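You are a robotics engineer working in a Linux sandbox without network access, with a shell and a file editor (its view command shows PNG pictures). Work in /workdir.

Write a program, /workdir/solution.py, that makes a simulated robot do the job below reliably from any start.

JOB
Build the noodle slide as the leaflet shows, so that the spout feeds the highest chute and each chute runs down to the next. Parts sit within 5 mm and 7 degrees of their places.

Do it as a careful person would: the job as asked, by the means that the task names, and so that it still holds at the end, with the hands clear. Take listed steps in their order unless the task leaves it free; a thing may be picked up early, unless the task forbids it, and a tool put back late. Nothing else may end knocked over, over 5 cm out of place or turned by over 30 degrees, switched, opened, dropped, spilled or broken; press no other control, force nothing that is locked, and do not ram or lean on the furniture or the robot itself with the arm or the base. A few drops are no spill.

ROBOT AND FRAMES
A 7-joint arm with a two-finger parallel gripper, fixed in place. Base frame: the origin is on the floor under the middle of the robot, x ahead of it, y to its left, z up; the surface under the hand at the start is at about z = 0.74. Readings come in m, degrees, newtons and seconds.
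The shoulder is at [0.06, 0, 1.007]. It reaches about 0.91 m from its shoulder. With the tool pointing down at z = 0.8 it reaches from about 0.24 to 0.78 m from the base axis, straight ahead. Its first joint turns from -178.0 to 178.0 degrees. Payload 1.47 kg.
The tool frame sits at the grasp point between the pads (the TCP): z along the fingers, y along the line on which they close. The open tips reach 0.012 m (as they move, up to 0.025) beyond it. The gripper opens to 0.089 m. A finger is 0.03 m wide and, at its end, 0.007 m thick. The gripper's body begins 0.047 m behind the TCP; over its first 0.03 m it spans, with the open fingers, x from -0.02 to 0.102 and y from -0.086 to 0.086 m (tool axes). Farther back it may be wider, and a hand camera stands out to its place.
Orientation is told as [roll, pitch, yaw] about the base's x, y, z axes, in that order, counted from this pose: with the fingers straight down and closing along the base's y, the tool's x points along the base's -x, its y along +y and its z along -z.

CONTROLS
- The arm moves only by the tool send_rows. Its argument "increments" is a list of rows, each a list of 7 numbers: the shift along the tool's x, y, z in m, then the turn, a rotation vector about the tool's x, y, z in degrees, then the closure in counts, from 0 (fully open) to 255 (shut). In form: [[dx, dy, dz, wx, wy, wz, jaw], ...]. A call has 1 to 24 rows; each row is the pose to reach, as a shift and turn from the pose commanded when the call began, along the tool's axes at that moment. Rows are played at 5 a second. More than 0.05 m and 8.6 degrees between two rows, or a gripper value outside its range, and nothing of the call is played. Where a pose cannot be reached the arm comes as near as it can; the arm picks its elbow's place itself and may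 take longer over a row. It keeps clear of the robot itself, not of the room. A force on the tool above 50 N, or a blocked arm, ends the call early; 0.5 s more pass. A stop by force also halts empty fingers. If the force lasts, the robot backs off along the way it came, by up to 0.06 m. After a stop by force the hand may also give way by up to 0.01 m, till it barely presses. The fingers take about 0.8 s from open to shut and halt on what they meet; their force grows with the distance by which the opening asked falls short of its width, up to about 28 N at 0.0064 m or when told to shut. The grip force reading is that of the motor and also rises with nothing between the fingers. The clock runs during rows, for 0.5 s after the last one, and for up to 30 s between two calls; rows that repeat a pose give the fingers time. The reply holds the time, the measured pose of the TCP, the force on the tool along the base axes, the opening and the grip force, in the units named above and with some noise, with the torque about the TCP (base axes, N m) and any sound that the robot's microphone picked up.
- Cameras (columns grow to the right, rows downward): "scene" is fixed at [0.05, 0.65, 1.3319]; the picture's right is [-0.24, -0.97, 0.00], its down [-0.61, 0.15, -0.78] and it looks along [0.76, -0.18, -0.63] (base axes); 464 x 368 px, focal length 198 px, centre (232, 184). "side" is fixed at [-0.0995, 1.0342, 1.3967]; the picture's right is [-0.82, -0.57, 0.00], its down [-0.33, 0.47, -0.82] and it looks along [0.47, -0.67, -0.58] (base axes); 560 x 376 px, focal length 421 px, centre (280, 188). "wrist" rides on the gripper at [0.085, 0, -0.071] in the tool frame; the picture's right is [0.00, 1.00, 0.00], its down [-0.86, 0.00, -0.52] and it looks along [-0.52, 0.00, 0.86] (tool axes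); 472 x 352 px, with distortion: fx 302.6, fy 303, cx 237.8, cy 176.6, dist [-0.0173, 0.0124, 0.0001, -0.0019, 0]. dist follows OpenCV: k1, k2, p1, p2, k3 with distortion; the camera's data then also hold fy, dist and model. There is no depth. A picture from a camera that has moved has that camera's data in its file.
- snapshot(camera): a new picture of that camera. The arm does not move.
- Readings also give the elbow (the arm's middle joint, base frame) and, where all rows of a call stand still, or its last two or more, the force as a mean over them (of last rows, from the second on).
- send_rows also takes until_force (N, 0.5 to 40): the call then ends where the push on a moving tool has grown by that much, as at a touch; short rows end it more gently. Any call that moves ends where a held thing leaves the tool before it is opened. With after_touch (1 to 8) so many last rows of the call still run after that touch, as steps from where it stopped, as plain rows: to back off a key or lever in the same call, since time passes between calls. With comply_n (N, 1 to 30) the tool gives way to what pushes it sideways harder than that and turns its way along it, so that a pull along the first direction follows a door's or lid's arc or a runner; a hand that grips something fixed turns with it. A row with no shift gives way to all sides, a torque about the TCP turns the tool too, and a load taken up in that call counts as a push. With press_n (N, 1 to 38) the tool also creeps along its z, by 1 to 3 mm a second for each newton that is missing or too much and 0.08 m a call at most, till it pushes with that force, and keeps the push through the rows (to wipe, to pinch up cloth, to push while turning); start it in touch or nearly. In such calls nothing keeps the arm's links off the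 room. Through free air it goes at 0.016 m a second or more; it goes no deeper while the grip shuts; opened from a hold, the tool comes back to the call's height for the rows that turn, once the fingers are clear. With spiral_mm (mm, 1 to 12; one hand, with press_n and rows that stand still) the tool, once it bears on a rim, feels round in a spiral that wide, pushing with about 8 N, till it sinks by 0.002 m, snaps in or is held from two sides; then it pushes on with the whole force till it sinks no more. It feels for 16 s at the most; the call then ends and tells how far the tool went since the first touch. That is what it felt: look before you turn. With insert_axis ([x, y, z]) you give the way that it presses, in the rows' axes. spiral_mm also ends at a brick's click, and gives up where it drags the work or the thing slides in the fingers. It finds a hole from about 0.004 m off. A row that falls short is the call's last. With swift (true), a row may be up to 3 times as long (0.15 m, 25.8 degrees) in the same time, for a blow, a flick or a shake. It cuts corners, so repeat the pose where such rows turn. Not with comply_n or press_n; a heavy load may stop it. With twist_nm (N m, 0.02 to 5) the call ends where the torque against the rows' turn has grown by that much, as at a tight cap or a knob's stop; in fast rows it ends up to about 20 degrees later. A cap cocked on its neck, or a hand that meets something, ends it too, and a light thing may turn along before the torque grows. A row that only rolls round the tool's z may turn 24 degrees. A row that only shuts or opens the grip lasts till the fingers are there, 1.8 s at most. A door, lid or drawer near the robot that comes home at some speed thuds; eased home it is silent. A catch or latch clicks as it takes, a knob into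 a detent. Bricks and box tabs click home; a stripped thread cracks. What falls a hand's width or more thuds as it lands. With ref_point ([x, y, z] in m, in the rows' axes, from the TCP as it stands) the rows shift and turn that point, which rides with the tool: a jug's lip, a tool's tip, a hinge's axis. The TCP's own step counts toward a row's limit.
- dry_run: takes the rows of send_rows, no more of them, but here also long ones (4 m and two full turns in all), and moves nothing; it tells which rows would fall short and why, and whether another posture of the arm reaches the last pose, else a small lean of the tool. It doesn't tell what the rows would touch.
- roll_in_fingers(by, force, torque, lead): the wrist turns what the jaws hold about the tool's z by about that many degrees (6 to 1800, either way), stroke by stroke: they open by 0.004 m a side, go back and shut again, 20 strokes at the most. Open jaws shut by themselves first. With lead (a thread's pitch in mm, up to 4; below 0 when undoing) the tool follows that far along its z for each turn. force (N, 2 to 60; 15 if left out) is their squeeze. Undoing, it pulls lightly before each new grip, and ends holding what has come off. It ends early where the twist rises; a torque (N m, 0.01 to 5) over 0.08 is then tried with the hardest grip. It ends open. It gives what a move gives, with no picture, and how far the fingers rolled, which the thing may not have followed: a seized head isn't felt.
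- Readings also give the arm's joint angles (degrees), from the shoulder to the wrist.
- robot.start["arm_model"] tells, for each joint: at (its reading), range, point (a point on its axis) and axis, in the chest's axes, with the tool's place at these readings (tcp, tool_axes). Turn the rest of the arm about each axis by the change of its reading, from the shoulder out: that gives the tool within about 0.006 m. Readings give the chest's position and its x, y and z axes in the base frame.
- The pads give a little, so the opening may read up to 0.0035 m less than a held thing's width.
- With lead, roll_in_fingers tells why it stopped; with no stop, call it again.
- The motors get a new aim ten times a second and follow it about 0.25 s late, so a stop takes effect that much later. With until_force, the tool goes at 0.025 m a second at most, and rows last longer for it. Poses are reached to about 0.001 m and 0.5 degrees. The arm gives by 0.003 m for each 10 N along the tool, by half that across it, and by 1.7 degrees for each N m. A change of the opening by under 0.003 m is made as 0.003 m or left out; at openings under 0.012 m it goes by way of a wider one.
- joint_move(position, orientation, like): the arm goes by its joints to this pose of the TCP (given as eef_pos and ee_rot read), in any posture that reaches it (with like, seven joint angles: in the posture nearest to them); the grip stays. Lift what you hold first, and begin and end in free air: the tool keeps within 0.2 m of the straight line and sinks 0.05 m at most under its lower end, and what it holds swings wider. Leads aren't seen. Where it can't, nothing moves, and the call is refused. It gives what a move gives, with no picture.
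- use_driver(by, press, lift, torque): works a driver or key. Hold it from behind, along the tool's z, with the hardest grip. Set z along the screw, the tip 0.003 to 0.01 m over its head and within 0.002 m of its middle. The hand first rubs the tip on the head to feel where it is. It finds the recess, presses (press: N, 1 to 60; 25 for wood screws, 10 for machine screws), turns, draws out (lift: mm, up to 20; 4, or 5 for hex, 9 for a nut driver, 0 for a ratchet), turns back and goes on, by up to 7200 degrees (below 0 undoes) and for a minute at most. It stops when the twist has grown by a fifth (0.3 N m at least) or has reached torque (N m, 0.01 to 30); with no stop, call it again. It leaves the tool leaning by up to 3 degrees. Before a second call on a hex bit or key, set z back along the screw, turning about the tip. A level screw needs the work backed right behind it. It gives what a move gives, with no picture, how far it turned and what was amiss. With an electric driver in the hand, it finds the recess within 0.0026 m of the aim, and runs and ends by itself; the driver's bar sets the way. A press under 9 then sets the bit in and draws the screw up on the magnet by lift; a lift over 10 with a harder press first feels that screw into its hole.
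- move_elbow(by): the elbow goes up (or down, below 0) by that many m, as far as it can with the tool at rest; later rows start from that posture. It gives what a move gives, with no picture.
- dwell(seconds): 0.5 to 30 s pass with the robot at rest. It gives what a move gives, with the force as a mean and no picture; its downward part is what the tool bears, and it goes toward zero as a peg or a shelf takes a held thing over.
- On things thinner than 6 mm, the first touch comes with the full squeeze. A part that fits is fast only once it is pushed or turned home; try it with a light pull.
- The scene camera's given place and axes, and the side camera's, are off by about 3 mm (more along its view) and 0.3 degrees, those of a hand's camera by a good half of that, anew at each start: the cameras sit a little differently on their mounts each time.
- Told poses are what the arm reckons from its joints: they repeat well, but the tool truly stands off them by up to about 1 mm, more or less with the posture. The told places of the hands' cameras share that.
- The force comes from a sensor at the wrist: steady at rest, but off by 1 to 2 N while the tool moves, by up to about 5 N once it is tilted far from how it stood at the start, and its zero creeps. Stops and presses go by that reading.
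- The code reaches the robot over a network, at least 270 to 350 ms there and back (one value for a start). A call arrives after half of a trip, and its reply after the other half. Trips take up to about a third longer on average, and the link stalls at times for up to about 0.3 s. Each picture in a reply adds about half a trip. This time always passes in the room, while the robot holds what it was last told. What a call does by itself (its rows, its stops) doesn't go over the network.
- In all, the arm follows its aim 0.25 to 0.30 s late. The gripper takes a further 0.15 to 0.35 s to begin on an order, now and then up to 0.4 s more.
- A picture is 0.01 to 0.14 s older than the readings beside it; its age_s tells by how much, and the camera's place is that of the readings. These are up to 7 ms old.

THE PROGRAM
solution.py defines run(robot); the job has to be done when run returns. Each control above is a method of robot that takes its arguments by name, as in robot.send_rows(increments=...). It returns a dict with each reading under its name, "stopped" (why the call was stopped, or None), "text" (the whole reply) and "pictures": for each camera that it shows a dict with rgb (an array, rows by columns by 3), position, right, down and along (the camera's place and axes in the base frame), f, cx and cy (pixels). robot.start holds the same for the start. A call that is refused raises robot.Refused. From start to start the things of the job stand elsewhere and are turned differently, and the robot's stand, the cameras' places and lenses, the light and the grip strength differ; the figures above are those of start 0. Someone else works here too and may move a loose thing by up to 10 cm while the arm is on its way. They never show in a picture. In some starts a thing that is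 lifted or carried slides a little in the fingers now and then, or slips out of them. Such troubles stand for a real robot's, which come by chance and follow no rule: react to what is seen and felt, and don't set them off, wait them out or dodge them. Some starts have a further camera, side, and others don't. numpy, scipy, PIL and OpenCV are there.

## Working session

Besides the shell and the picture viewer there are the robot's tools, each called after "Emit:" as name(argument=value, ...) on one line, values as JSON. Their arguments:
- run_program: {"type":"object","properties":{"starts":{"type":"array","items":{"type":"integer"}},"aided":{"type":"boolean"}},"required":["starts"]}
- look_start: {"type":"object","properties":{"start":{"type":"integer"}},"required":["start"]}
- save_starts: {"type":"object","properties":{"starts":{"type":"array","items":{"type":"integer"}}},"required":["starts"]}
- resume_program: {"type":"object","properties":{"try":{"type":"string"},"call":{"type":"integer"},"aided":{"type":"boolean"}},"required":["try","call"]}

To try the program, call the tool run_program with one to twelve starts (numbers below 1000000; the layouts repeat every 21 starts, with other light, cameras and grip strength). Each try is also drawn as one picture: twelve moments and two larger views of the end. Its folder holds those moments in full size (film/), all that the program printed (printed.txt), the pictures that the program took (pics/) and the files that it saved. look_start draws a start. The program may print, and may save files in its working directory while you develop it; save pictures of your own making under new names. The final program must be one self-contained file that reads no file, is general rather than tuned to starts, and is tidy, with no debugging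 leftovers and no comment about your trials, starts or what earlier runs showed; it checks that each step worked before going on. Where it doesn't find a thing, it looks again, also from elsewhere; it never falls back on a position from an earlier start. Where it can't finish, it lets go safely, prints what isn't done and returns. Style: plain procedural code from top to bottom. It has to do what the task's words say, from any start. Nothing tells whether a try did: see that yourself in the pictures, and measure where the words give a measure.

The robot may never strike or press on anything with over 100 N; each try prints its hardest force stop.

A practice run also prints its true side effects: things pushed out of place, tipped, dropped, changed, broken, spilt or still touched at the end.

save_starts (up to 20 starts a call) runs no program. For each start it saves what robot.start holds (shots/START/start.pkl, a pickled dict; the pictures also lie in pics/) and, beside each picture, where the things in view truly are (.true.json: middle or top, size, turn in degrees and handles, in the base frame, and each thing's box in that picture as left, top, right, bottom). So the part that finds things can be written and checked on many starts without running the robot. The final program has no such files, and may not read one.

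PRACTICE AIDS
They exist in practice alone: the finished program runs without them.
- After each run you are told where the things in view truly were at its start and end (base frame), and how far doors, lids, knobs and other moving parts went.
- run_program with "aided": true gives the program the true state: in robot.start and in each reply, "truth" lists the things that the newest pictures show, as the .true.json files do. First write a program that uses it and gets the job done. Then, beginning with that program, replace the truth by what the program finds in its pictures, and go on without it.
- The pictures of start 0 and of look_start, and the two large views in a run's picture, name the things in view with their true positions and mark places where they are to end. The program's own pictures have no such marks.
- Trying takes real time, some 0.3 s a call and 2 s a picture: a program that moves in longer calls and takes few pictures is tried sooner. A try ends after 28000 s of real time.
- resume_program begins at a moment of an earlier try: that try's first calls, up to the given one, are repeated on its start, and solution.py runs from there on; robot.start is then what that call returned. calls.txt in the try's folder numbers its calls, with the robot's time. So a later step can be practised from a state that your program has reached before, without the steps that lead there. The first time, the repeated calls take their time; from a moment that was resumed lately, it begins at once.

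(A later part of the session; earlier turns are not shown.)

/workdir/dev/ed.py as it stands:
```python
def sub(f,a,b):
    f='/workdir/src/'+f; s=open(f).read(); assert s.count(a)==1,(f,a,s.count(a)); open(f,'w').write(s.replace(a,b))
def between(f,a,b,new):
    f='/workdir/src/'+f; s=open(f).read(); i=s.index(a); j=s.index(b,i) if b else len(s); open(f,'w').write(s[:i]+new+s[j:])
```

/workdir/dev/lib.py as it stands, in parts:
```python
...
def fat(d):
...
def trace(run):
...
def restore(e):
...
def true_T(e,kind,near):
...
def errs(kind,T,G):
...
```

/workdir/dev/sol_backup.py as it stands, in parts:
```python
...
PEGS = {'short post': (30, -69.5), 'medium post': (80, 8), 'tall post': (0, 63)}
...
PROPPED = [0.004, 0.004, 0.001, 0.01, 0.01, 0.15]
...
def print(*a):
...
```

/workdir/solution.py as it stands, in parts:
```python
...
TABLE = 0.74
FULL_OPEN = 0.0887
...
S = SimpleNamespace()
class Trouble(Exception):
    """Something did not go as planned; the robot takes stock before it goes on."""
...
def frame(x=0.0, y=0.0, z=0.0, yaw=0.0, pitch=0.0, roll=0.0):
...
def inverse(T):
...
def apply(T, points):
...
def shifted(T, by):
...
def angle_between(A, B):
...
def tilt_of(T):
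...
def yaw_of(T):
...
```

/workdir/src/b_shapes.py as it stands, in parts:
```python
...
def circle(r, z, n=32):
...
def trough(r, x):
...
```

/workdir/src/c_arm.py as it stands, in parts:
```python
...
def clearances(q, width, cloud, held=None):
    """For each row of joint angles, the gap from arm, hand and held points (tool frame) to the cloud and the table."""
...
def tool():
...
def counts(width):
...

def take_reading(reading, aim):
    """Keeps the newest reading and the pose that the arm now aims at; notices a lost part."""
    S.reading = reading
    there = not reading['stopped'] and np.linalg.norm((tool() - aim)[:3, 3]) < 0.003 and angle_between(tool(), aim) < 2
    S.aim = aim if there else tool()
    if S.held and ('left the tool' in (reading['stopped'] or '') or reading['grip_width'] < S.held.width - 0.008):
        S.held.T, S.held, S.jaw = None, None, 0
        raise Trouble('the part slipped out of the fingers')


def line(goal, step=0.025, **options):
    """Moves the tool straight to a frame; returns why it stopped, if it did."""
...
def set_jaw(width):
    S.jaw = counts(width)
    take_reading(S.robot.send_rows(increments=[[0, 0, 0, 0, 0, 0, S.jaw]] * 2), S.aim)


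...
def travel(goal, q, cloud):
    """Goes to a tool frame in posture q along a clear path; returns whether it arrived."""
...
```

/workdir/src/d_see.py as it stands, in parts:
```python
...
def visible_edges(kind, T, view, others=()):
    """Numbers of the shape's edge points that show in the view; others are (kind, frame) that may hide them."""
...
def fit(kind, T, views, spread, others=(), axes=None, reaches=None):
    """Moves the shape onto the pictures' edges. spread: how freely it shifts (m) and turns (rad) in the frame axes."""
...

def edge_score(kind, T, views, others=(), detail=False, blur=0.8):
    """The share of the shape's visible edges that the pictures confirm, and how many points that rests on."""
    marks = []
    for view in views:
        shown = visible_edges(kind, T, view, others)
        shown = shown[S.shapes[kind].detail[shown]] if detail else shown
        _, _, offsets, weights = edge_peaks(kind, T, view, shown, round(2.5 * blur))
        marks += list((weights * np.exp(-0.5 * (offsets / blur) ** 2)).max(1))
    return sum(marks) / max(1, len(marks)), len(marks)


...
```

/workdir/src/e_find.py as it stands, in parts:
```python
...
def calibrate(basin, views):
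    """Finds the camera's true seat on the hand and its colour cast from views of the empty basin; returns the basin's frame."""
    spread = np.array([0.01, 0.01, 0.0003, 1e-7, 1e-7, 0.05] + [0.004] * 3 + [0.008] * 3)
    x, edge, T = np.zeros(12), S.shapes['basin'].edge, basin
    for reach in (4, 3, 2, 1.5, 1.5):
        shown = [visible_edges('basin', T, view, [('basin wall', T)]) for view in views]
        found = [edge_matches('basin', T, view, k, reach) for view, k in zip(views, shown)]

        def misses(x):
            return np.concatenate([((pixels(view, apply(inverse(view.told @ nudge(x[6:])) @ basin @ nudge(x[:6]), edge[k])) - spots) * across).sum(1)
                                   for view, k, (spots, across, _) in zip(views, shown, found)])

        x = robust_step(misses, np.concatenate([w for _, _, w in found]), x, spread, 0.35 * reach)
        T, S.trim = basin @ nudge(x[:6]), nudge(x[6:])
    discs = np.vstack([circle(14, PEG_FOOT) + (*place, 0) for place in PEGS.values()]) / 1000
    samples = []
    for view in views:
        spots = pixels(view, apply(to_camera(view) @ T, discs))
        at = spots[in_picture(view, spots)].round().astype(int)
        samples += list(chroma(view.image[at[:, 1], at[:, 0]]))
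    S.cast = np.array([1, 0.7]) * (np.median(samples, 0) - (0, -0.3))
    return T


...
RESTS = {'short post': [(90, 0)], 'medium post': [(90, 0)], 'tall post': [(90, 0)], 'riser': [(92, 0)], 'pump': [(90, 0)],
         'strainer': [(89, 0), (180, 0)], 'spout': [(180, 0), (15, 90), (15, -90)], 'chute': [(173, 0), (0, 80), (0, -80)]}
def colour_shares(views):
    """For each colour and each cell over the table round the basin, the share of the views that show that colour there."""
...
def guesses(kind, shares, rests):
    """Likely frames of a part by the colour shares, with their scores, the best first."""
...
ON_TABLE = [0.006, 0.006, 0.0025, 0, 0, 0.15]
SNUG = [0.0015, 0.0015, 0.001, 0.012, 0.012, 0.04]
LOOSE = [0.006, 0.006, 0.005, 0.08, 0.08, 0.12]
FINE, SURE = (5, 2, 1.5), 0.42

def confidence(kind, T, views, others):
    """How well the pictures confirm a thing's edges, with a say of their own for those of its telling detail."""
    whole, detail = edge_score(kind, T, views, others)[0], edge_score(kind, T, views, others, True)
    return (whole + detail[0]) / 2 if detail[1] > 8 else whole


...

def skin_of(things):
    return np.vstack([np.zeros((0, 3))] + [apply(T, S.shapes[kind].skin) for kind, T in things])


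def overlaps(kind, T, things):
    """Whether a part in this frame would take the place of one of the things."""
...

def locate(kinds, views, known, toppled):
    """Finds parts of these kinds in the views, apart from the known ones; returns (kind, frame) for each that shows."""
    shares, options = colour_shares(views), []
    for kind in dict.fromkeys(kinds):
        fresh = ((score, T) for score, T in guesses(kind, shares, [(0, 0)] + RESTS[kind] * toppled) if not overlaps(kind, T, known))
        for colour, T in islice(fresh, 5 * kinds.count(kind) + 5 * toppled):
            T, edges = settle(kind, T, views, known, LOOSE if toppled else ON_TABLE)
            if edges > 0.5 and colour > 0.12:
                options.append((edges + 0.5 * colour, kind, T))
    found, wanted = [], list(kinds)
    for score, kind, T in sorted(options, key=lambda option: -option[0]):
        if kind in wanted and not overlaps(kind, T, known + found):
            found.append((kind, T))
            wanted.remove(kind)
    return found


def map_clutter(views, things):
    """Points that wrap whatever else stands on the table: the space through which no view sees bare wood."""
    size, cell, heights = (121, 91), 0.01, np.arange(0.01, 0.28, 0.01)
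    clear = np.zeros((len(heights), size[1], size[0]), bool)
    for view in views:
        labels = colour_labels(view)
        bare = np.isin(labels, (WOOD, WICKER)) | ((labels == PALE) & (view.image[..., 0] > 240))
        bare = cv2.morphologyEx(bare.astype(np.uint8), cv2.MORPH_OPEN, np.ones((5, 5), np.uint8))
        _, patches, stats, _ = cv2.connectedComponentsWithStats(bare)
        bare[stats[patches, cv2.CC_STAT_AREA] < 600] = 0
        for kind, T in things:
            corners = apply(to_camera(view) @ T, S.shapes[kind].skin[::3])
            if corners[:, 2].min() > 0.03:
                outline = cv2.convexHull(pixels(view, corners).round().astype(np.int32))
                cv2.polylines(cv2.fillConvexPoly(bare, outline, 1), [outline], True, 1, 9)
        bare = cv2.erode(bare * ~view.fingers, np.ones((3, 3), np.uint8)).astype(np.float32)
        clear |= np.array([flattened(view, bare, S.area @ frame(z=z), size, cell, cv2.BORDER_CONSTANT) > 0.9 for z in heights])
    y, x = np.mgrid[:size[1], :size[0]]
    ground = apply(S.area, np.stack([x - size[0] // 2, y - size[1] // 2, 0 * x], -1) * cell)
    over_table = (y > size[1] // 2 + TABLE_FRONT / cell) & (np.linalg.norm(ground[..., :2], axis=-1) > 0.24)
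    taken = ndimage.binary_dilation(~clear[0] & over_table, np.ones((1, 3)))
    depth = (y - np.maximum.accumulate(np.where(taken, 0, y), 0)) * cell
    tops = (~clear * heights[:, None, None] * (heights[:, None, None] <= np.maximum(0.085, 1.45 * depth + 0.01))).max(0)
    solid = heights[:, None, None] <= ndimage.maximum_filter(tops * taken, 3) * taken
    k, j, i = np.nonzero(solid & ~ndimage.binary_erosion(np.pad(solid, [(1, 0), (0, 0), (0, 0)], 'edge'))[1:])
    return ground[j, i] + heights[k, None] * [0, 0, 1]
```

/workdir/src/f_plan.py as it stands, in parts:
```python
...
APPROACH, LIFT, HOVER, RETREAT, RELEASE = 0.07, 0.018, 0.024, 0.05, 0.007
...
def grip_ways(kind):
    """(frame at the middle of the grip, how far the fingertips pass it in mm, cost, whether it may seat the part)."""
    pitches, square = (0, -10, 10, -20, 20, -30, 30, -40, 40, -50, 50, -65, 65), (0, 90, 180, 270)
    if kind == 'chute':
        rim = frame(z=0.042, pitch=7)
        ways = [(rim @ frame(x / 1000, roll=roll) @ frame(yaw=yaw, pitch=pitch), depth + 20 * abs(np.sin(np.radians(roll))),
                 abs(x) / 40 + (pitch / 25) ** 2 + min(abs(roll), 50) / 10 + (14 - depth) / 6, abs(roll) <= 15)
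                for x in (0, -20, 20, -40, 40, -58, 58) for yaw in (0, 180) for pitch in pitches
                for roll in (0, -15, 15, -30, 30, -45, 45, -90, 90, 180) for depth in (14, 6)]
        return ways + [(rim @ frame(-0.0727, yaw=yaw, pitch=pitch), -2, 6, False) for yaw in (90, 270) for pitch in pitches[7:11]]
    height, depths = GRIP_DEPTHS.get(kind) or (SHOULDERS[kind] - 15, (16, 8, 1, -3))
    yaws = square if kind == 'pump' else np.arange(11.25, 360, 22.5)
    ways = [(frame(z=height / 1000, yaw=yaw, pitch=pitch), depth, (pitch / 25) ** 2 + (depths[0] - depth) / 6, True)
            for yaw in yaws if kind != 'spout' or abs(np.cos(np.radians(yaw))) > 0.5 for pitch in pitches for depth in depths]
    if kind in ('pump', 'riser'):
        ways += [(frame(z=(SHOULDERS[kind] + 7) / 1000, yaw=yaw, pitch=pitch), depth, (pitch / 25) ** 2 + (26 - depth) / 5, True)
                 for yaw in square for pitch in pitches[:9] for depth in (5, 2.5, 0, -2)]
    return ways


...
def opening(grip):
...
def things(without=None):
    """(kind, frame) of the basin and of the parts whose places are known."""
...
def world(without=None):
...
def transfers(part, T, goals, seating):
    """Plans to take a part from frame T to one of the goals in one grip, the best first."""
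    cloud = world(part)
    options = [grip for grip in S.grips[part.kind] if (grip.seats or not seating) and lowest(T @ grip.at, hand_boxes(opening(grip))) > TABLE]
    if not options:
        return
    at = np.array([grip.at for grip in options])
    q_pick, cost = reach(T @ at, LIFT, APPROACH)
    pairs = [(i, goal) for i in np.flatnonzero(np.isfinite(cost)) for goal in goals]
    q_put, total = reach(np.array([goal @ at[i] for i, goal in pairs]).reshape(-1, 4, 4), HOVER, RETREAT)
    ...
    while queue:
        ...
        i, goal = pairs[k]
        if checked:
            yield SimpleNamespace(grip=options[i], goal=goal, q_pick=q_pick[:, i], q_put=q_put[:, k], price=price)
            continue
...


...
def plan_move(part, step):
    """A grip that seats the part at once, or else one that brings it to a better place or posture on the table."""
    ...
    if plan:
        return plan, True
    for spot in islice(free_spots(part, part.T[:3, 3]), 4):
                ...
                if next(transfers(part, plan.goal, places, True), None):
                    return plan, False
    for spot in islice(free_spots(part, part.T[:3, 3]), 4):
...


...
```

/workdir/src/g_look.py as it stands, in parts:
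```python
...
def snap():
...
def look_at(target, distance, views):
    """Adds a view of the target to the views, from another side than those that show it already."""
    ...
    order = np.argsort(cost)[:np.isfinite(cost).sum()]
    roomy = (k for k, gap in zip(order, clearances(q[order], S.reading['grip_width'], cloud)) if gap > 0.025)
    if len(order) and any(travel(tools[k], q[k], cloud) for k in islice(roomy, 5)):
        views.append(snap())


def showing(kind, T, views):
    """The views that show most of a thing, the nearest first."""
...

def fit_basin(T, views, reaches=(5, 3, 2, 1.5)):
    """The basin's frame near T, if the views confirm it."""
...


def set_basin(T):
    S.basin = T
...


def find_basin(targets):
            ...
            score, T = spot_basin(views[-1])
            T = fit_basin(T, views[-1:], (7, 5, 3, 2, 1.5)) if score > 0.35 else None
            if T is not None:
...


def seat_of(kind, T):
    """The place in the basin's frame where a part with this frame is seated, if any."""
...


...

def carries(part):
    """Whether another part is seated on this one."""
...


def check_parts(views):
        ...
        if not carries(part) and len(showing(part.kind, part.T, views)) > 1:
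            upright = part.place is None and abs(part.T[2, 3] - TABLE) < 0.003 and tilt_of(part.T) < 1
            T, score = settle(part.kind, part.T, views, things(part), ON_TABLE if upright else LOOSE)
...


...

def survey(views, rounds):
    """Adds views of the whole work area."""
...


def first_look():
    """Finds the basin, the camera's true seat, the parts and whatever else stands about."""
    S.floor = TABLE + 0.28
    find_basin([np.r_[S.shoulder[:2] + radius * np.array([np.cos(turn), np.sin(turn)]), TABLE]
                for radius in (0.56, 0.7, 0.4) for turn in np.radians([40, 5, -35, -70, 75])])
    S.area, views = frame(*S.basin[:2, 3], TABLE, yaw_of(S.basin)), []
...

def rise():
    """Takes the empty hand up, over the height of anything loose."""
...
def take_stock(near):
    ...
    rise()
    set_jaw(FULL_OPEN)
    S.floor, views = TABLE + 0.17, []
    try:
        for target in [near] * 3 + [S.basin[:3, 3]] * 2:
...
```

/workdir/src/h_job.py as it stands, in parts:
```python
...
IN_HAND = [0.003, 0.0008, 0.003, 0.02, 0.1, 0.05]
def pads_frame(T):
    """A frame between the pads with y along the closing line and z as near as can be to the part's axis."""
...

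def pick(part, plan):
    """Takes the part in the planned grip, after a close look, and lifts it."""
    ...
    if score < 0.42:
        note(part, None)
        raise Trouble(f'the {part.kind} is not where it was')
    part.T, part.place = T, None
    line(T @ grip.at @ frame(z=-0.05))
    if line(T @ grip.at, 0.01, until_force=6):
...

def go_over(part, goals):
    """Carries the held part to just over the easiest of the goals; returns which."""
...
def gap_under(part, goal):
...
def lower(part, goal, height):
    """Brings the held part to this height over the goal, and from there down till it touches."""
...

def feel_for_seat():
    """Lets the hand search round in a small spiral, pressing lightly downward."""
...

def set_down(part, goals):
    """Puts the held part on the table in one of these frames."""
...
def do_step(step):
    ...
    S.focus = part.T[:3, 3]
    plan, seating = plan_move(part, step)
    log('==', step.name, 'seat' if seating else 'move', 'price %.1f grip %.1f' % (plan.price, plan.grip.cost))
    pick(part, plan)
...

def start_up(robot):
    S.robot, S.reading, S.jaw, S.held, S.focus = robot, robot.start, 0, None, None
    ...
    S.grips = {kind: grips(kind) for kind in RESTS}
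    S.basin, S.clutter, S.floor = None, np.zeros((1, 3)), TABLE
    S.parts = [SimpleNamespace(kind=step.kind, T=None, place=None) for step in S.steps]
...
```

```bash
cd /workdir/dev && python - <<'E'
from ed import *
between('e_find.py',"def confidence(","def skin_of",'''def confidence(kind, T, views, others, by_detail=False):
    """How well the pictures confirm a thing's edges; by_detail gives its telling detail half of the say."""
    whole, detail = edge_score(kind, T, views, others)[0], edge_score(kind, T, views, others, True)
    return (whole + detail[0]) / 2 if (by_detail or kind == 'chute') and detail[1] > 8 else whole


def look_alikes(kind, T, views, others):
    """Frames that a fit could take for T: turned about the part's axis or, for a chute, shifted along its trough."""
    if kind in PEGS or kind == 'riser':
        return [T @ frame(yaw=yaw) for yaw in (-30, -15, 15, 30, 45)]
    scans = {'spout': [T @ frame(yaw=yaw) for yaw in range(0, 360, 6)],
             'chute': [T @ frame(x, 0, -0.123 * x) for x in np.arange(-0.06, 0.06, 0.002) if abs(x) > 0.005]}
    return heapq.nlargest(1, scans.get(kind, []), lambda at: edge_score(kind, at, views[:2], others, True, 2)[0])


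def settle(kind, T, views, others, spread):
    """Fits a guessed part to the views, and its look-alikes too; returns the best frame and its confidence."""
    views = showing(kind, T, views)[:5]
    if not views:
        return T, 0
    found = [fit(kind, T, views, spread, others)]
    found += [fit(kind, at, views, spread, others, reaches=FINE) for at in look_alikes(kind, found[0], views, others)]
    if kind == 'chute':
        found.append(fit(kind, fit(kind, T @ frame(yaw=180), views, spread, others), views, spread, others))
    scores = [confidence(kind, at, views, others, True) + 0.01 * (at is found[0]) for at in found]
    T = fit(kind, found[np.argmax(scores)], views, spread, others, reaches=FINE)
    return T, confidence(kind, T, views, others)


''')
between('e_find.py',"def locate(","def map_clutter",'''def locate(kinds, views, known, toppled, seeds):
    """Finds parts of these kinds in the views, apart from the known ones; seeds are (kind, frame) worth a try."""
    shares, options = colour_shares(views), []
    for kind in dict.fromkeys(kinds):
        fresh = (guess for guess in guesses(kind, shares, [(0, 0)] + RESTS[kind] * toppled) if not overlaps(kind, guess[1], known))
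        starts = [(0.3, T) for other, T in seeds if other == kind] + list(islice(fresh, 4 * kinds.count(kind) + 6 * toppled))
        for colour, T in starts:
            T, edges = settle(kind, T, views, known, LOOSE if toppled else ON_TABLE)
            edges -= 0.08 * sum(other == kind and np.linalg.norm((at - T)[:3, 3]) < 0.02 for other, at in S.mirages)
            if edges > SURE and colour > 0.12 and apply(T, S.shapes[kind].skin)[:, 2].min() > TABLE - 0.006:
                options.append((edges + 0.5 * colour, kind, T))
    found, wanted = [], list(kinds)
    for score, kind, T in sorted(options, key=lambda option: -option[0]):
        if kind in wanted and not overlaps(kind, T, known + found):
            found.append((kind, T))
            wanted.remove(kind)
    return found


''')
sub('e_find.py',"""    for reach in (4, 3, 2, 1.5, 1.5):
        shown = [visible_edges('basin'""","""    x[6:] = *S.trim[:3, 3], *Rotation.from_matrix(S.trim[:3, :3]).as_rotvec()
    for reach in (4, 3, 2, 1.5, 1.5):
        shown = [visible_edges('basin'""")
sub('c_arm.py','''def take_reading(reading, aim):''','''def take_reading(reading, aim=None):''')
sub('c_arm.py',"there = not reading['stopped'] and","there = aim is not None and not reading['stopped'] and")
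sub('f_plan.py',"abs(np.cos(np.radians(yaw))) > 0.5","abs(np.cos(np.radians(yaw))) > 0.8")
sub('g_look.py',"""clearances(q[order], S.reading['grip_width'], cloud)) if gap > 0.025)
    if len(order) and any(travel(tools[k], q[k], cloud) for k in islice(roomy, 5)):
""","""clearances(q[order], FULL_OPEN, cloud)) if gap > 0.025)
    if len(order) and any(travel(tools[k], q[k], cloud) for k in islice(roomy, 5)):
        set_jaw(FULL_OPEN)
""")
sub('c_arm.py',"""    S.jaw = counts(width)
    take_reading(S.robot.send_rows(increments=[[0, 0, 0, 0, 0, 0, S.jaw]] * 2), S.aim)
""","""    if S.jaw != counts(width):
        S.jaw = counts(width)
        take_reading(S.robot.send_rows(increments=[[0, 0, 0, 0, 0, 0, S.jaw]] * 2), S.aim)
""")
sub('c_arm.py',"S.held.T, S.held, S.jaw = None, None, 0","S.held.T, S.held, S.jaw = None, None, counts(0.02)")
between('g_look.py',"def fit_basin(","def set_basin",'''def fit_basin(T, views):
    """The basin's frame near T, if the views confirm it."""
    views = showing('basin', T, views)[:4] or views[-1:]
    others = [('basin wall', T)] + [(part.kind, T @ part.place) for part in S.parts if part.place is not None]
    others += [(S.held.kind, tool() @ S.held.in_hand)] if S.held else []
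    found = fit('basin', T, views, [0.004, 0.004, 0.001, 0, 0, 0.02], others)
    score, count = edge_score('basin', found, views, others)
    log('basin score %.2f %d' % (score, count), ((found - T)[:3, 3] * 1e3).round(1), round(yaw_of(found) - yaw_of(T), 1))
    if count < 60:
        return S.basin
    return frame(*found[:2, 3], T[2, 3], yaw_of(found)) if score > 0.38 else None


''')
sub('g_look.py',"fit_basin(T, views[-1:], (7, 5, 3, 2, 1.5))","fit_basin(T, views[-1:])")
between('g_look.py',"def seat_of(","def carries(",'''def upright(T):
    """Whether a part with this frame stands on the table."""
    return abs(T[2, 3] - TABLE) < 0.005 and tilt_of(T) < 4


def free_places(kind):
    """The steps' places (basin frame) that are open to a part of this kind."""
    taken = [part.place[:3, 3] for part in S.parts if part.place is not None]
    return [step.places for step in S.steps if step.kind == kind and not any(np.allclose(step.places[0, :3, 3], at) for at in taken)]


def note(part, T, score, views):
    """Notes a part that was fitted at T as seated, if the views agree with that as well, or else as loose or lost."""
    part.T, part.place = None, None
    for places in free_places(part.kind):
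        seats = S.basin @ places
        k = angle_between(seats, T).argmin()
        near = showing(part.kind, seats[k], views)[:5]
        if near and np.linalg.norm((seats[k] - T)[:3, 3]) < 0.016:
            snug = confidence(part.kind, fit(part.kind, seats[k], near, SNUG, things(), reaches=FINE), near, things())
            log('snug %.2f' % snug)
            if snug > max(SURE - 0.04, score - 0.08):
                part.T, part.place = seats[k], places[k]
    if part.T is None and score > SURE:
        part.T = frame(*T[:2, 3], TABLE, yaw_of(T)) if upright(T) else T
    log('note', part.kind, '%.2f' % score, 'lost' if part.T is None else 'loose' if part.place is None else 'seated', part=part, T=T)


def refit(part, views, spread=None):
    """Fits a part anew where it is taken to be."""
    spread = spread or (ON_TABLE if upright(part.T) else LOOSE)
    note(part, *settle(part.kind, part.T, views, things(part), spread), views)


''')
between('g_look.py',"            upright = part.place is None","def survey(",'''            refit(part, views)


def search_parts(views, toppled):
    """Looks in the views for the parts whose places are unknown; returns whether all are known now."""
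    lost = [part for part in S.parts if part.T is None]
    kinds = [part.kind for part in lost]
    if lost:
        seeds = [(kind, S.basin @ places[0] @ frame(z=z)) for kind in set(kinds) for places in free_places(kind) for z in (0, 0.012) if toppled]
        for kind, T in locate(kinds, views, things()[2:], toppled, seeds):
            part = next(part for part in lost if part.kind == kind and part.T is None)
            note(part, T, confidence(kind, T, showing(kind, T, views)[:5], things()), views)
    return all(part.T is not None for part in S.parts)


''')
sub('g_look.py',"""    S.floor = TABLE
    log('survey', views=views)
""","""    S.floor = TABLE + 0.05
    for _ in range(4):
        look_at(S.basin[:3, 3], 0.27, views)
    set_basin(calibrate(S.basin, views + views[-4:]))
    S.floor = TABLE
    log('survey', views=views)
""")
sub('g_look.py',"    rise()\n    set_jaw(FULL_OPEN)\n","    rise()\n")
between('h_job.py',"def pick(","def go_over",'''def approach(part, step):
    """Takes the open hand to the part and looks closely; plans anew till the plan suits what it sees."""
    for look in range(4):
        plan, before = plan_move(part, step), part.T
        log('==', step.name, 'seat' if plan.seating else 'move', 'price %.1f grip %.1f' % (plan.price, plan.grip.cost))
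        set_jaw(min(opening(plan.grip), FULL_OPEN * (1 - S.jaw / 255)))
        if not travel(before @ plan.grip.at @ frame(z=-APPROACH), plan.q_pick[2], world()):
            raise Trouble(f'no way to the {part.kind}')
        set_jaw(opening(plan.grip))
        view = snap()
        refit(part, [view], ON_TABLE if upright(before) else PROPPED)
        log('near', part=part, T=part.T, view=view)
        if part.T is None:
            S.mirages.append((part.kind, before))
            raise Trouble(f'the {part.kind} is not where it was')
        if part.place is not None:
            return None
        if np.linalg.norm((part.T - before)[:3, 3]) < 0.008 and angle_between(part.T, before) < 7:
            return plan
    raise Trouble(f'the {part.kind} is not seen clearly')


def pick(part, grip):
    """Grips the part, measures how it sits in the fingers and lifts it."""
    goal, others = part.T @ grip.at, things(part)
    line(goal @ frame(z=-0.05))
    if line(goal, 0.01, until_force=6):
        raise Trouble(f'the fingers met something at the {part.kind}')
    set_jaw(0)
    width = S.reading['grip_width']
    if abs(width - grip.width) > 0.005:
        log('width %.1f/%.1f' % (width * 1e3, grip.width * 1e3))
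        set_jaw(opening(grip))
        raise Trouble(f'the fingers missed the {part.kind}')
    view, T = snap(), shifted(part.T, tool()[:3, 1] * ((tool() - goal)[:3, 3] @ tool()[:3, 1]))
    axes = pads_frame(T)
    T = fit(part.kind, T, [view], [0.003, 0.0015, 0.001, 0.005, 0.005, 0.12], others, axes)
    seen = fit(part.kind, T, [view], IN_HAND if grip.seats else IN_HAND[:3] + [0.1] * 3, others, axes)
    part.score = confidence(part.kind, seen, [view], others)
    T = seen if part.score > confidence(part.kind, T, [view], others) + 0.05 else T
    part.in_hand, part.bias, part.width, S.held = inverse(tool()) @ T, inverse(seen) @ T, width, part
    log('held %.2f w %.1f/%.1f' % (part.score, width * 1e3, grip.width * 1e3), 'moved' * (T is seen), part=part, T=T, view=view, bias=part.bias)
    line(shifted(S.aim, [0, 0, LIFT]), 0.006)


def look_in_hand(part, view):
    """Measures anew how the part sits in the fingers; returns how far it has slid (m)."""
    before = tool() @ part.in_hand
    axes, others = pads_frame(before), things()
    guess = before @ inverse(part.bias)
    seen = fit(part.kind, guess, [view], IN_HAND, others, axes, FINE)
    score = confidence(part.kind, seen, [view], others)
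    if score < max(0.9 * part.score, SURE):
        slides = [axes @ frame(x / 1000, 0, z / 1000, pitch=pitch) @ inverse(axes) @ guess
                  for x in range(-12, 13, 4) for z in range(-32, 13, 4) for pitch in range(-60, 61, 5)]
        for T in heapq.nlargest(8, slides, lambda T: edge_score(part.kind, T, [view], None, blur=2.5, least=60)[0]):
            T = fit(part.kind, fit(part.kind, T, [view], IN_HAND, others, axes), [view], IN_HAND, others, axes, FINE)
            found = confidence(part.kind, T, [view], others) - 0.03
            if found > score:
                seen, score = T, found
    after = seen @ part.bias
    part.in_hand = inverse(tool()) @ after
    skin = S.shapes[part.kind].skin
    slid = np.linalg.norm(apply(after, skin) - apply(before, skin), axis=1).max()
    log('hand %.2f slid %.1f' % (score, slid * 1e3), part=part, T=after, view=view)
    return slid


''')
sub('d_see.py',"detail=False, blur=0.8):","detail=False, blur=0.8, least=1):")
sub('d_see.py',"sum(marks) / max(1, len(marks)), len(marks)","sum(marks) / max(least, len(marks)), len(marks)")
sub('e_find.py',"LOOSE = [","PROPPED = [0.006, 0.006, 0.0025, 0.02, 0.02, 0.15]\nLOOSE = [")
between('h_job.py',"def feel_for_seat","def set_down",'''def press(part, force, rows, turn=0):
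    """Presses the held part downward, giving way sideways, while it turns by some degrees about its axis."""
    up = tool()[2, :3]
    increments = [[0, 0, 0, *(up * turn * min(1, k / 3)).tolist(), S.jaw] for k in range(1, rows + 1)]
    take_reading(S.robot.send_rows(increments=increments, press_n=force, comply_n=1.5, insert_axis=(-up).tolist(),
                                   ref_point=part.in_hand[:3, 3].tolist()))


def ease_in(part, goal, depth):
    """Lets the lead-in of the seat guide the part home under a light push, turning it a little to and fro."""
    lever = np.linalg.norm(((tool() @ part.in_hand) - pads_frame(goal))[:2, 3])
    for turn in (0, 3.5, -7, 10.5, -14):
        press(part, float(np.clip(0.2 / (lever + 0.001), 3, 8)), 14 if turn == 0 else 9, turn)
        log('press %.1f: %.1f' % (turn, gap_under(part, goal) * 1e3), ((inverse(goal) @ tool() @ part.in_hand)[:2, 3] * 1e3).round(1))
        if gap_under(part, goal) < depth / 2:
            press(part, float(np.clip(0.2 / (lever + 0.001), 3, 8)), 4)
            break
        if gap_under(part, goal) > depth + 0.002:
            break
    press(part, 1, 6)


def let_go(part, T):
    """Opens the fingers, draws them back and looks where the part has ended."""
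    part.T, S.held = T, None
    set_jaw(part.width + RELEASE)
    line(S.aim @ frame(z=-RETREAT), 0.008)
    view = snap()
    if not upright(T) and (basin := fit_basin(S.basin, [view])) is not None:
        part.T = basin @ inverse(S.basin) @ T
        set_basin(basin)
    refit(part, [view], ON_TABLE if upright(T) else PROPPED)
    log('put', part=part, T=part.T, view=view)


def seat(part, step):
    """Seats the held part in its place; where it does not go in, looks again and tries a little to the side."""
    depth = {'strainer': 0.007, 'pump': 0.011}.get(part.kind, 0.014)
    asides = [np.zeros(3), *circle(0.0025, 0, 5)[[0, 2, 4, 1, 3]]]
    for attempt in range(10):
        place = step.places[go_over(part, S.basin @ step.places)]
        view = snap()
        slid = look_in_hand(part, view)
        basin = fit_basin(S.basin, [view])
        if basin is None:
            raise Trouble('the basin is not where it was')
        set_basin(basin)
        if slid > 0.005:
            continue
        goal = S.basin @ place
        lower(part, shifted(goal, asides.pop(0)), depth)
        if 0.003 < gap_under(part, goal) < depth + 0.004:
            ease_in(part, goal, depth)
        look_in_hand(part, snap())
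        if gap_under(part, goal) < max(0.004, depth / 2) and tilt_of(tool() @ part.in_hand) < 8:
            return let_go(part, goal)
        line(shifted(tool(), [0, 0, max(0.008, HOVER - gap_under(part, goal))]), 0.006)
        if not asides:
            break
    raise Trouble(f'the {part.kind} does not go in')


''')
sub('h_job.py',"        note(part, None)\n\n\n# ---","        part.T = None\n\n\n# ---")
between('h_job.py',"    plan, seating = plan_move(part, step)\n    log('==', step.name, 'seat' if seating","def start_up",'''    plan = approach(part, step)
    if plan:
        pick(part, plan.grip)
        S.focus = None
        seat(part, step) if plan.seating else set_down(part, [plan.goal])
        if part.T is None or (plan.seating and part.place is None):
            raise Trouble(f'the {part.kind} did not stay in its place')


''')
sub('h_job.py',"S.basin, S.clutter, S.floor = None, np.zeros((1, 3)), TABLE","S.basin, S.clutter, S.floor, S.mirages = None, np.zeros((1, 3)), TABLE, []")
sub('f_plan.py',"q_put=q_put[:, k], price=price)","price=price, seating=seating)")
sub('f_plan.py',"        return plan, True","        return plan")
s=open('/workdir/src/f_plan.py').read().replace("return plan, False","return plan"); open('/workdir/src/f_plan.py','w').write(s)
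E
cd .. && dev/build.sh dev && python -m pyflakes solution.py 2>/dev/null | head; cat > dev/t25.py <<'E'
from lib import *
def log(*a,**k): pass
import lib; lib.log=log
for run in sys.argv[1:]:
    L=trace(run); e=[e for e in L if e['txt'].split()[1]=='survey'][0]; restore(e); views=[fat(d) for d in e['views']]; S.mirages=[]
    t0=time.time()
    for p in S.parts: p.T=p.place=None
    search_parts(views,False); out=[]
    truth=[x['truth'] for x in L if x['truth'] and float(x['txt'].split()[0])<=float(e['txt'].split()[0])+30]
    for p in S.parts:
        if p.T is None: out.append(p.kind+' LOST'); continue
        best=min((errs(p.kind,p.T,true_T(dict(truth=t),p.kind,p.T)[0]) for t in truth if true_T(dict(truth=t),p.kind,p.T)[0] is not None),key=lambda r:np.linalg.norm(r[0]),default=(0,0))
        out.append('%s %.0f/%d/%.2f'%(p.kind[:2],np.linalg.norm(best[0]),best[1],confidence(p.kind,p.T,showing(p.kind,p.T,views)[:5],things(p))))
    print(run,len(views),' '.join(out),'%.0fs'%(time.time()-t0))
E
cd dev; export OMP_NUM_THREADS=1; (python t25.py 017_start0 017_start1 017_start2 > /tmp/a.txt & python t25.py 017_start8 017_start9 017_start17 > /tmp/b.txt; wait); cat /tmp/a.txt /tmp/b.txt
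```

```text
1427 lines
017_start0 18 st 1/0/0.55 pu 3/0/0.54 sh 2/2/0.59 me 2/3/0.57 ta 2/-6/0.56 ch 2/0/0.65 ch 2/0/0.67 ch 1/0/0.66 ri 2/2/0.55 sp 2/0/0.68 18s
017_start1 12 st 2/0/0.61 pu 3/-1/0.63 sh 2/0/0.59 me 2/-2/0.58 ta 3/0/0.62 ch 1/0/0.68 ch 3/0/0.72 ch 2/0/0.71 ri 2/-2/0.54 sp 2/0/0.71 16s
017_start2 12 st 1/0/0.62 pu 1/-1/0.57 sh 2/-2/0.60 me 1/-3/0.61 ta 1/-2/0.57 ch 2/0/0.73 ch 2/0/0.71 ch 1/0/0.69 ri 1/2/0.55 sp 2/-1/0.70 16s
017_start8 12 st 0/0/0.58 pu 1/0/0.60 sh 2/-2/0.59 me 2/0/0.60 ta 2/-3/0.61 ch 2/0/0.68 ch 2/0/0.66 ch 2/0/0.66 ri 2/3/0.55 sp 1/0/0.71 16s
017_start9 12 st 1/0/0.64 pu 2/0/0.62 sh 2/2/0.58 me 3/0/0.57 ta 2/0/0.58 ch 3/0/0.75 ch 1/0/0.72 ch 2/0/0.69 ri 2/0/0.54 sp 2/0/0.70 17s
017_start17 18 st 1/0/0.64 pu 1/0/0.62 sh 2/-1/0.64 me 2/1/0.63 ta 1/-2/0.64 ch 0/0/0.75 ch 0/0/0.75 ch 2/0/0.76 ri 1/1/0.54 sp 2/0/0.73 17s
```

Emit:
run_program(starts=[22,24,25,27,33,36], aided=true)

```text
start 22: the program ran to its end; ended at 202 s after 87 calls; force stops 0; side effects: none; picture: runs/019_start22/film.png
truly, at the start (base frame, m): short post middle [0.637, 0.361, 0.772], turned -99.0 degrees; bamboo chute middle [0.383, 0.617, 0.766], turned -92.0 degrees; medium post middle [0.34, 0.242, 0.794], turned 119.0 degrees; bamboo chute middle [0.314, 0.595, 0.766], turned -86.0 degrees; tall post middle [0.325, 0.1, 0.815], turned -66.0 degrees; bamboo chute middle [0.529, 0.615, 0.766], turned 169.0 degrees; noodle strainer middle [0.335, 0.342, 0.764], turned 119.0 degrees; water pump middle [0.544, 0.056, 0.767], turned -69.0 degrees; riser pipe middle [0.605, 0.166, 0.823], turned -83.0 degrees; spout head middle [0.332, 0.177, 0.756], turned 4.0 degrees; plate hoop middle [0.382, -0.065, 0.776], turned -180.0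 degrees; plate hoop middle [0.434, -0.065, 0.776], turned -180.0 degrees; plate hoop middle [0.33, -0.065, 0.776], turned -180.0 degrees; plate hoop middle [0.486, -0.065, 0.776], turned -180.0 degrees; plate hoop middle [0.538, -0.065, 0.776], turned -180.0 degrees; plate hoop middle [0.59, -0.065, 0.776], turned -180.0 degrees
truly, at the end (base frame, m): short post middle [0.637, 0.361, 0.772], turned -99.0 degrees; bamboo chute middle [0.383, 0.617, 0.766], turned -92.0 degrees; medium post middle [0.34, 0.242, 0.794], turned 119.0 degrees; bamboo chute middle [0.314, 0.595, 0.766], turned -86.0 degrees; tall post middle [0.325, 0.1, 0.815], turned -66.0 degrees; bamboo chute middle [0.529, 0.615, 0.766], turned 169.0 degrees; noodle strainer middle [0.343, 0.347, 0.764], turned 136.0 degrees; water pump middle [0.544, 0.056, 0.767], turned -69.0 degrees; riser pipe middle [0.605, 0.166, 0.823], turned -83.0 degrees; spout head middle [0.332, 0.177, 0.756], turned 4.0 degrees; leaflet middle [0.785, 0.359, 0.873], turned -92.0 degrees; slide basin middle [0.495, 0.375, 0.755], turned -90.0 degrees; plate hoop middle [0.59, -0.065, 0.776], turned -180.0 degrees; plate hoop middle [0.538, -0.065, 0.776], turned -180.0 degrees
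the part slipped out of the fingers
no way to take the strainer
no way to take the strainer
no way to take the strainer
no way to take the strainer
not done: strainer, pump, short post, medium post, tall post, chute on the short post, chute on the medium post, chute on the tall post, riser, spout
cpu 54

start 24: the program ran to its end; ended at 648 s after 317 calls; force stops 0; side effects: none; picture: runs/019_start24/film.png
truly, at the start (base frame, m): short post middle [0.412, 0.152, 0.772], turned -108.0 degrees; bamboo chute middle [0.348, 0.66, 0.766], turned -101.0 degrees; medium post middle [0.333, 0.243, 0.794], turned -138.0 degrees; bamboo chute middle [0.425, 0.671, 0.766], turned -90.0 degrees; tall post middle [0.49, 0.145, 0.815], turned 3.0 degrees; bamboo chute middle [0.583, 0.676, 0.766], turned 16.0 degrees; noodle strainer middle [0.252, 0.632, 0.764], turned -113.0 degrees; water pump middle [0.244, 0.158, 0.767], turned 152.0 degrees; riser pipe middle [0.252, 0.225, 0.823], turned -127.0 degrees; spout head middle [0.251, 0.438, 0.756], turned -57.0 degrees; plate hoop middle [0.436, -0.015, 0.776], turned -180.0 degrees; plate hoop middle [0.488, -0.015, 0.776], turned -180.0 degrees; plate hoop middle [0.384, -0.015, 0.776], turned -180.0 degrees; plate hoop middle [0.54, -0.015, 0.776], turned -180.0 degrees; plate hoop middle [0.332, -0.015, 0.776], turned -180.0 degrees; slide basin middle [0.445, 0.425, 0.755], turned -90.0 degrees
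truly, at the end (base frame, m): short post middle [0.377, 0.395, 0.785], turned -91.0 degrees; bamboo chute middle [0.377, 0.394, 0.829], turned 90.0 degrees; medium post middle [0.455, 0.345, 0.806], turned 180.0 degrees; bamboo chute middle [0.456, 0.345, 0.872], turned 180.0 degrees; tall post middle [0.51, 0.425, 0.828], turned 0.0 degrees; bamboo chute middle [0.51, 0.426, 0.915], turned -90.0 degrees; noodle strainer middle [0.386, 0.485, 0.771], turned -117.0 degrees; water pump middle [0.51, 0.527, 0.774], turned 90.0 degrees; riser pipe middle [0.51, 0.527, 0.87], turned -91.0 degrees; spout head middle [0.51, 0.509, 0.955], turned -89.0 degrees; slide basin middle [0.445, 0.425, 0.755], turned -90.0 degrees; leaflet middle [0.719, 0.359, 0.873], turned -96.0 degrees; plate hoop middle [0.436, -0.015, 0.776], turned -180.0 degrees; plate hoop middle [0.384, -0.015, 0.776], turned -180.0 degrees; plate hoop middle [0.488, -0.015, 0.776], turned -180.0 degrees; plate hoop middle [0.332, -0.015, 0.776], turned -180.0 degrees
the part slipped out of the fingers
no way to put down the riser
the noodle slide is built
cpu 138

start 25: the program ran to its end; ended at 490 s after 259 calls; force stops 0; side effects: none; picture: runs/019_start25/film.png
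truly, at the start (base frame, m): short post middle [0.692, 0.202, 0.772], turned -28.0 degrees; bamboo chute middle [0.315, 0.699, 0.766], turned -116.0 degrees; medium post middle [0.648, 0.134, 0.794], turned -153.0 degrees; bamboo chute middle [0.446, 0.692, 0.766], turned -84.0 degrees; tall post middle [0.416, 0.22, 0.815], turned -40.0 degrees; bamboo chute middle [0.555, 0.669, 0.766], turned 56.0 degrees; noodle strainer middle [0.302, 0.393, 0.764], turned 8.0 degrees; water pump middle [0.344, 0.171, 0.767], turned 174.0 degrees; riser pipe middle [0.569, 0.1, 0.823], turned 100.0 degrees; spout head middle [0.299, 0.274, 0.756], turned 11.0 degrees; slide basin middle [0.495, 0.425, 0.755], turned -90.0 degrees
truly, at the end (base frame, m): short post middle [0.427, 0.395, 0.785], turned 0.0 degrees; bamboo chute middle [0.427, 0.394, 0.829], turned 90.0 degrees; medium post middle [0.505, 0.345, 0.806], turned -91.0 degrees; bamboo chute middle [0.506, 0.345, 0.872], turned 180.0 degrees; tall post middle [0.56, 0.425, 0.828], turned 0.0 degrees; bamboo chute middle [0.56, 0.426, 0.915], turned -90.0 degrees; noodle strainer middle [0.436, 0.485, 0.771], turned 7.0 degrees; water pump middle [0.56, 0.527, 0.774], turned -180.0 degrees; riser pipe middle [0.56, 0.527, 0.87], turned -180.0 degrees; spout head middle [0.56, 0.509, 0.955], turned -90.0 degrees; slide basin middle [0.495, 0.425, 0.755], turned -90.0 degrees; leaflet middle [0.782, 0.524, 0.873], turned -91.0 degrees
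the noodle slide is built
cpu 82

start 27: the program ran to its end; ended at 447 s after 242 calls; force stops 0; side effects: none; picture: runs/019_start27/film.png
truly, at the start (base frame, m): short post middle [0.64, 0.051, 0.772], turned -168.0 degrees; bamboo chute middle [0.525, 0.641, 0.766], turned 110.0 degrees; medium post middle [0.655, 0.159, 0.794], turned -91.0 degrees; bamboo chute middle [0.415, 0.591, 0.766], turned 93.0 degrees; tall post middle [0.485, 0.193, 0.815], turned -33.0 degrees; bamboo chute middle [0.649, 0.628, 0.766], turned -84.0 degrees; noodle strainer middle [0.449, 0.119, 0.764], turned 27.0 degrees; water pump middle [0.438, 0.419, 0.767], turned -31.0 degrees; riser pipe middle [0.713, 0.077, 0.823], turned -94.0 degrees; spout head middle [0.45, 0.042, 0.756], turned -168.0 degrees; peg tip middle [0.425, -0.245, 0.751], turned 90.0 degrees; peg tip middle [0.425, -0.19, 0.751], turned 90.0 degrees; peg tip middle [0.425, -0.3, 0.751], turned 90.0 degrees; drip board middle [0.59, -0.32, 0.752], turned -90.0 degrees; plate hoop middle [0.482, -0.065, 0.776], turned -180.0 degrees; plate hoop middle [0.43, -0.065, 0.776], turned -180.0 degrees
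truly, at the end (base frame, m): short post middle [0.527, 0.345, 0.785], turned -90.0 degrees; bamboo chute middle [0.606, 0.295, 0.872], turned -180.0 degrees; medium post middle [0.605, 0.295, 0.806], turned -90.0 degrees; bamboo chute middle [0.527, 0.343, 0.829], turned 90.0 degrees; tall post middle [0.66, 0.375, 0.828], turned 0.0 degrees; bamboo chute middle [0.66, 0.376, 0.915], turned -90.0 degrees; noodle strainer middle [0.537, 0.434, 0.771], turned 115.0 degrees; water pump middle [0.66, 0.476, 0.774], turned 91.0 degrees; riser pipe middle [0.66, 0.476, 0.87], turned -88.0 degrees; spout head middle [0.66, 0.458, 0.955], turned -89.0 degrees; slide basin middle [0.595, 0.375, 0.755], turned -90.0 degrees; plate hoop middle [0.482, -0.065, 0.776], turned -180.0 degrees; plate hoop middle [0.534, -0.065, 0.776], turned -180.0 degrees; plate hoop middle [0.43, -0.065, 0.776], turned -180.0 degrees; plate hoop middle [0.586, -0.065, 0.776], turned -180.0 degrees
the noodle slide is built
cpu 62

start 33: the program ran to its end; ended at 627 s after 291 calls; force stops 0; side effects: none; picture: runs/019_start33/film.png
truly, at the start (base frame, m): short post middle [0.747, 0.057, 0.772], turned 143.0 degrees; bamboo chute middle [0.494, 0.26, 0.766], turned 62.0 degrees; medium post middle [0.527, -0.287, 0.794], turned -131.0 degrees; bamboo chute middle [0.633, 0.239, 0.766], turned -81.0 degrees; tall post middle [0.588, -0.316, 0.815], turned -130.0 degrees; bamboo chute middle [0.796, 0.25, 0.766], turned -17.0 degrees; noodle strainer middle [0.406, 0.039, 0.764], turned 75.0 degrees; water pump middle [0.416, -0.26, 0.767], turned -178.0 degrees; riser pipe middle [0.67, -0.341, 0.823], turned 120.0 degrees; spout head middle [0.415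, -0.168, 0.756], turned -82.0 degrees; plate hoop middle [0.43, -0.465, 0.776], turned -180.0 degrees; plate hoop middle [0.482, -0.465, 0.776], turned -180.0 degrees; plate hoop middle [0.534, -0.465, 0.776], turned -180.0 degrees; peg tip middle [0.425, -0.59, 0.751], turned 90.0 degrees; plate hoop middle [0.586, -0.465, 0.776], turned -180.0 degrees; peg tip middle [0.425, -0.645, 0.751], turned 90.0 degrees
truly, at the end (base frame, m): short post middle [0.527, -0.055, 0.785], turned 180.0 degrees; bamboo chute middle [0.527, -0.056, 0.829], turned 90.0 degrees; medium post middle [0.604, -0.105, 0.806], turned -89.0 degrees; bamboo chute middle [0.605, -0.105, 0.872], turned 180.0 degrees; tall post middle [0.66, -0.025, 0.828], turned -90.0 degrees; bamboo chute middle [0.66, -0.024, 0.915], turned -90.0 degrees; noodle strainer middle [0.536, 0.035, 0.771], turned 72.0 degrees; water pump middle [0.659, 0.076, 0.774], turned -90.0 degrees; riser pipe middle [0.659, 0.075, 0.87], turned -179.0 degrees; spout head middle [0.659, 0.058, 0.955], turned -90.0 degrees; slide basin middle [0.594, -0.025, 0.755], turned -90.0 degrees; leaflet middle [0.898, -0.057, 0.873], turned -89.0 degrees; plate hoop middle [0.638, -0.465, 0.776], turned -180.0 degrees; plate hoop middle [0.69, -0.465, 0.776], turned -180.0 degrees; plate hoop middle [0.586, -0.465, 0.776], turned -180.0 degrees; plate hoop middle [0.534, -0.465, 0.776], turned -180.0 degrees
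no chute in sight
no way to take the chute
the noodle slide is built
cpu 146

start 36: the program ran to its end; ended at 562 s after 286 calls; force stops 0; side effects: none; picture: runs/019_start36/film.png
truly, at the start (base frame, m): short post middle [0.594, 0.151, 0.772], turned -139.0 degrees; bamboo chute middle [0.466, 0.64, 0.766], turned -94.0 degrees; medium post middle [0.461, 0.126, 0.794], turned 29.0 degrees; bamboo chute middle [0.573, 0.652, 0.766], turned -59.0 degrees; tall post middle [0.68, 0.158, 0.815], turned 99.0 degrees; bamboo chute middle [0.677, 0.622, 0.766], turned -92.0 degrees; noodle strainer middle [0.379, 0.595, 0.764], turned -63.0 degrees; water pump middle [0.403, 0.223, 0.767], turned -7.0 degrees; riser pipe middle [0.641, 0.069, 0.823], turned -77.0 degrees; spout head middle [0.433, 0.439, 0.756], turned 157.0 degrees; plate hoop middle [0.43, -0.065, 0.776], turned -180.0 degrees; plate hoop middle [0.482, -0.065, 0.776], turned -180.0 degrees; plate hoop middle [0.534, -0.065, 0.776], turned -180.0 degrees; plate hoop middle [0.586, -0.065, 0.776], turned -180.0 degrees; plate hoop middle [0.638, -0.065, 0.776], turned -180.0 degrees; peg tip middle [0.425, -0.19, 0.751], turned 90.0 degrees
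truly, at the end (base frame, m): short post middle [0.527, 0.345, 0.785], turned -90.0 degrees; bamboo chute middle [0.527, 0.345, 0.829], turned 90.0 degrees; medium post middle [0.605, 0.295, 0.806], turned 1.0 degrees; bamboo chute middle [0.606, 0.295, 0.872], turned 180.0 degrees; tall post middle [0.66, 0.375, 0.828], turned 90.0 degrees; bamboo chute middle [0.66, 0.377, 0.915], turned -90.0 degrees; noodle strainer middle [0.537, 0.434, 0.771], turned -69.0 degrees; water pump middle [0.66, 0.477, 0.774], turned 90.0 degrees; riser pipe middle [0.66, 0.477, 0.87], turned 0.0 degrees; spout head middle [0.66, 0.459, 0.955], turned -90.0 degrees; slide basin middle [0.595, 0.375, 0.755], turned -90.0 degrees; plate hoop middle [0.482, -0.065, 0.776], turned -180.0 degrees; plate hoop middle [0.534, -0.065, 0.776], turned -180.0 degrees; plate hoop middle [0.43, -0.065, 0.776], turned -180.0 degrees; plate hoop middle [0.586, -0.065, 0.776], turned -180.0 degrees
the chute is not where it was
the noodle slide is built
cpu 101
```

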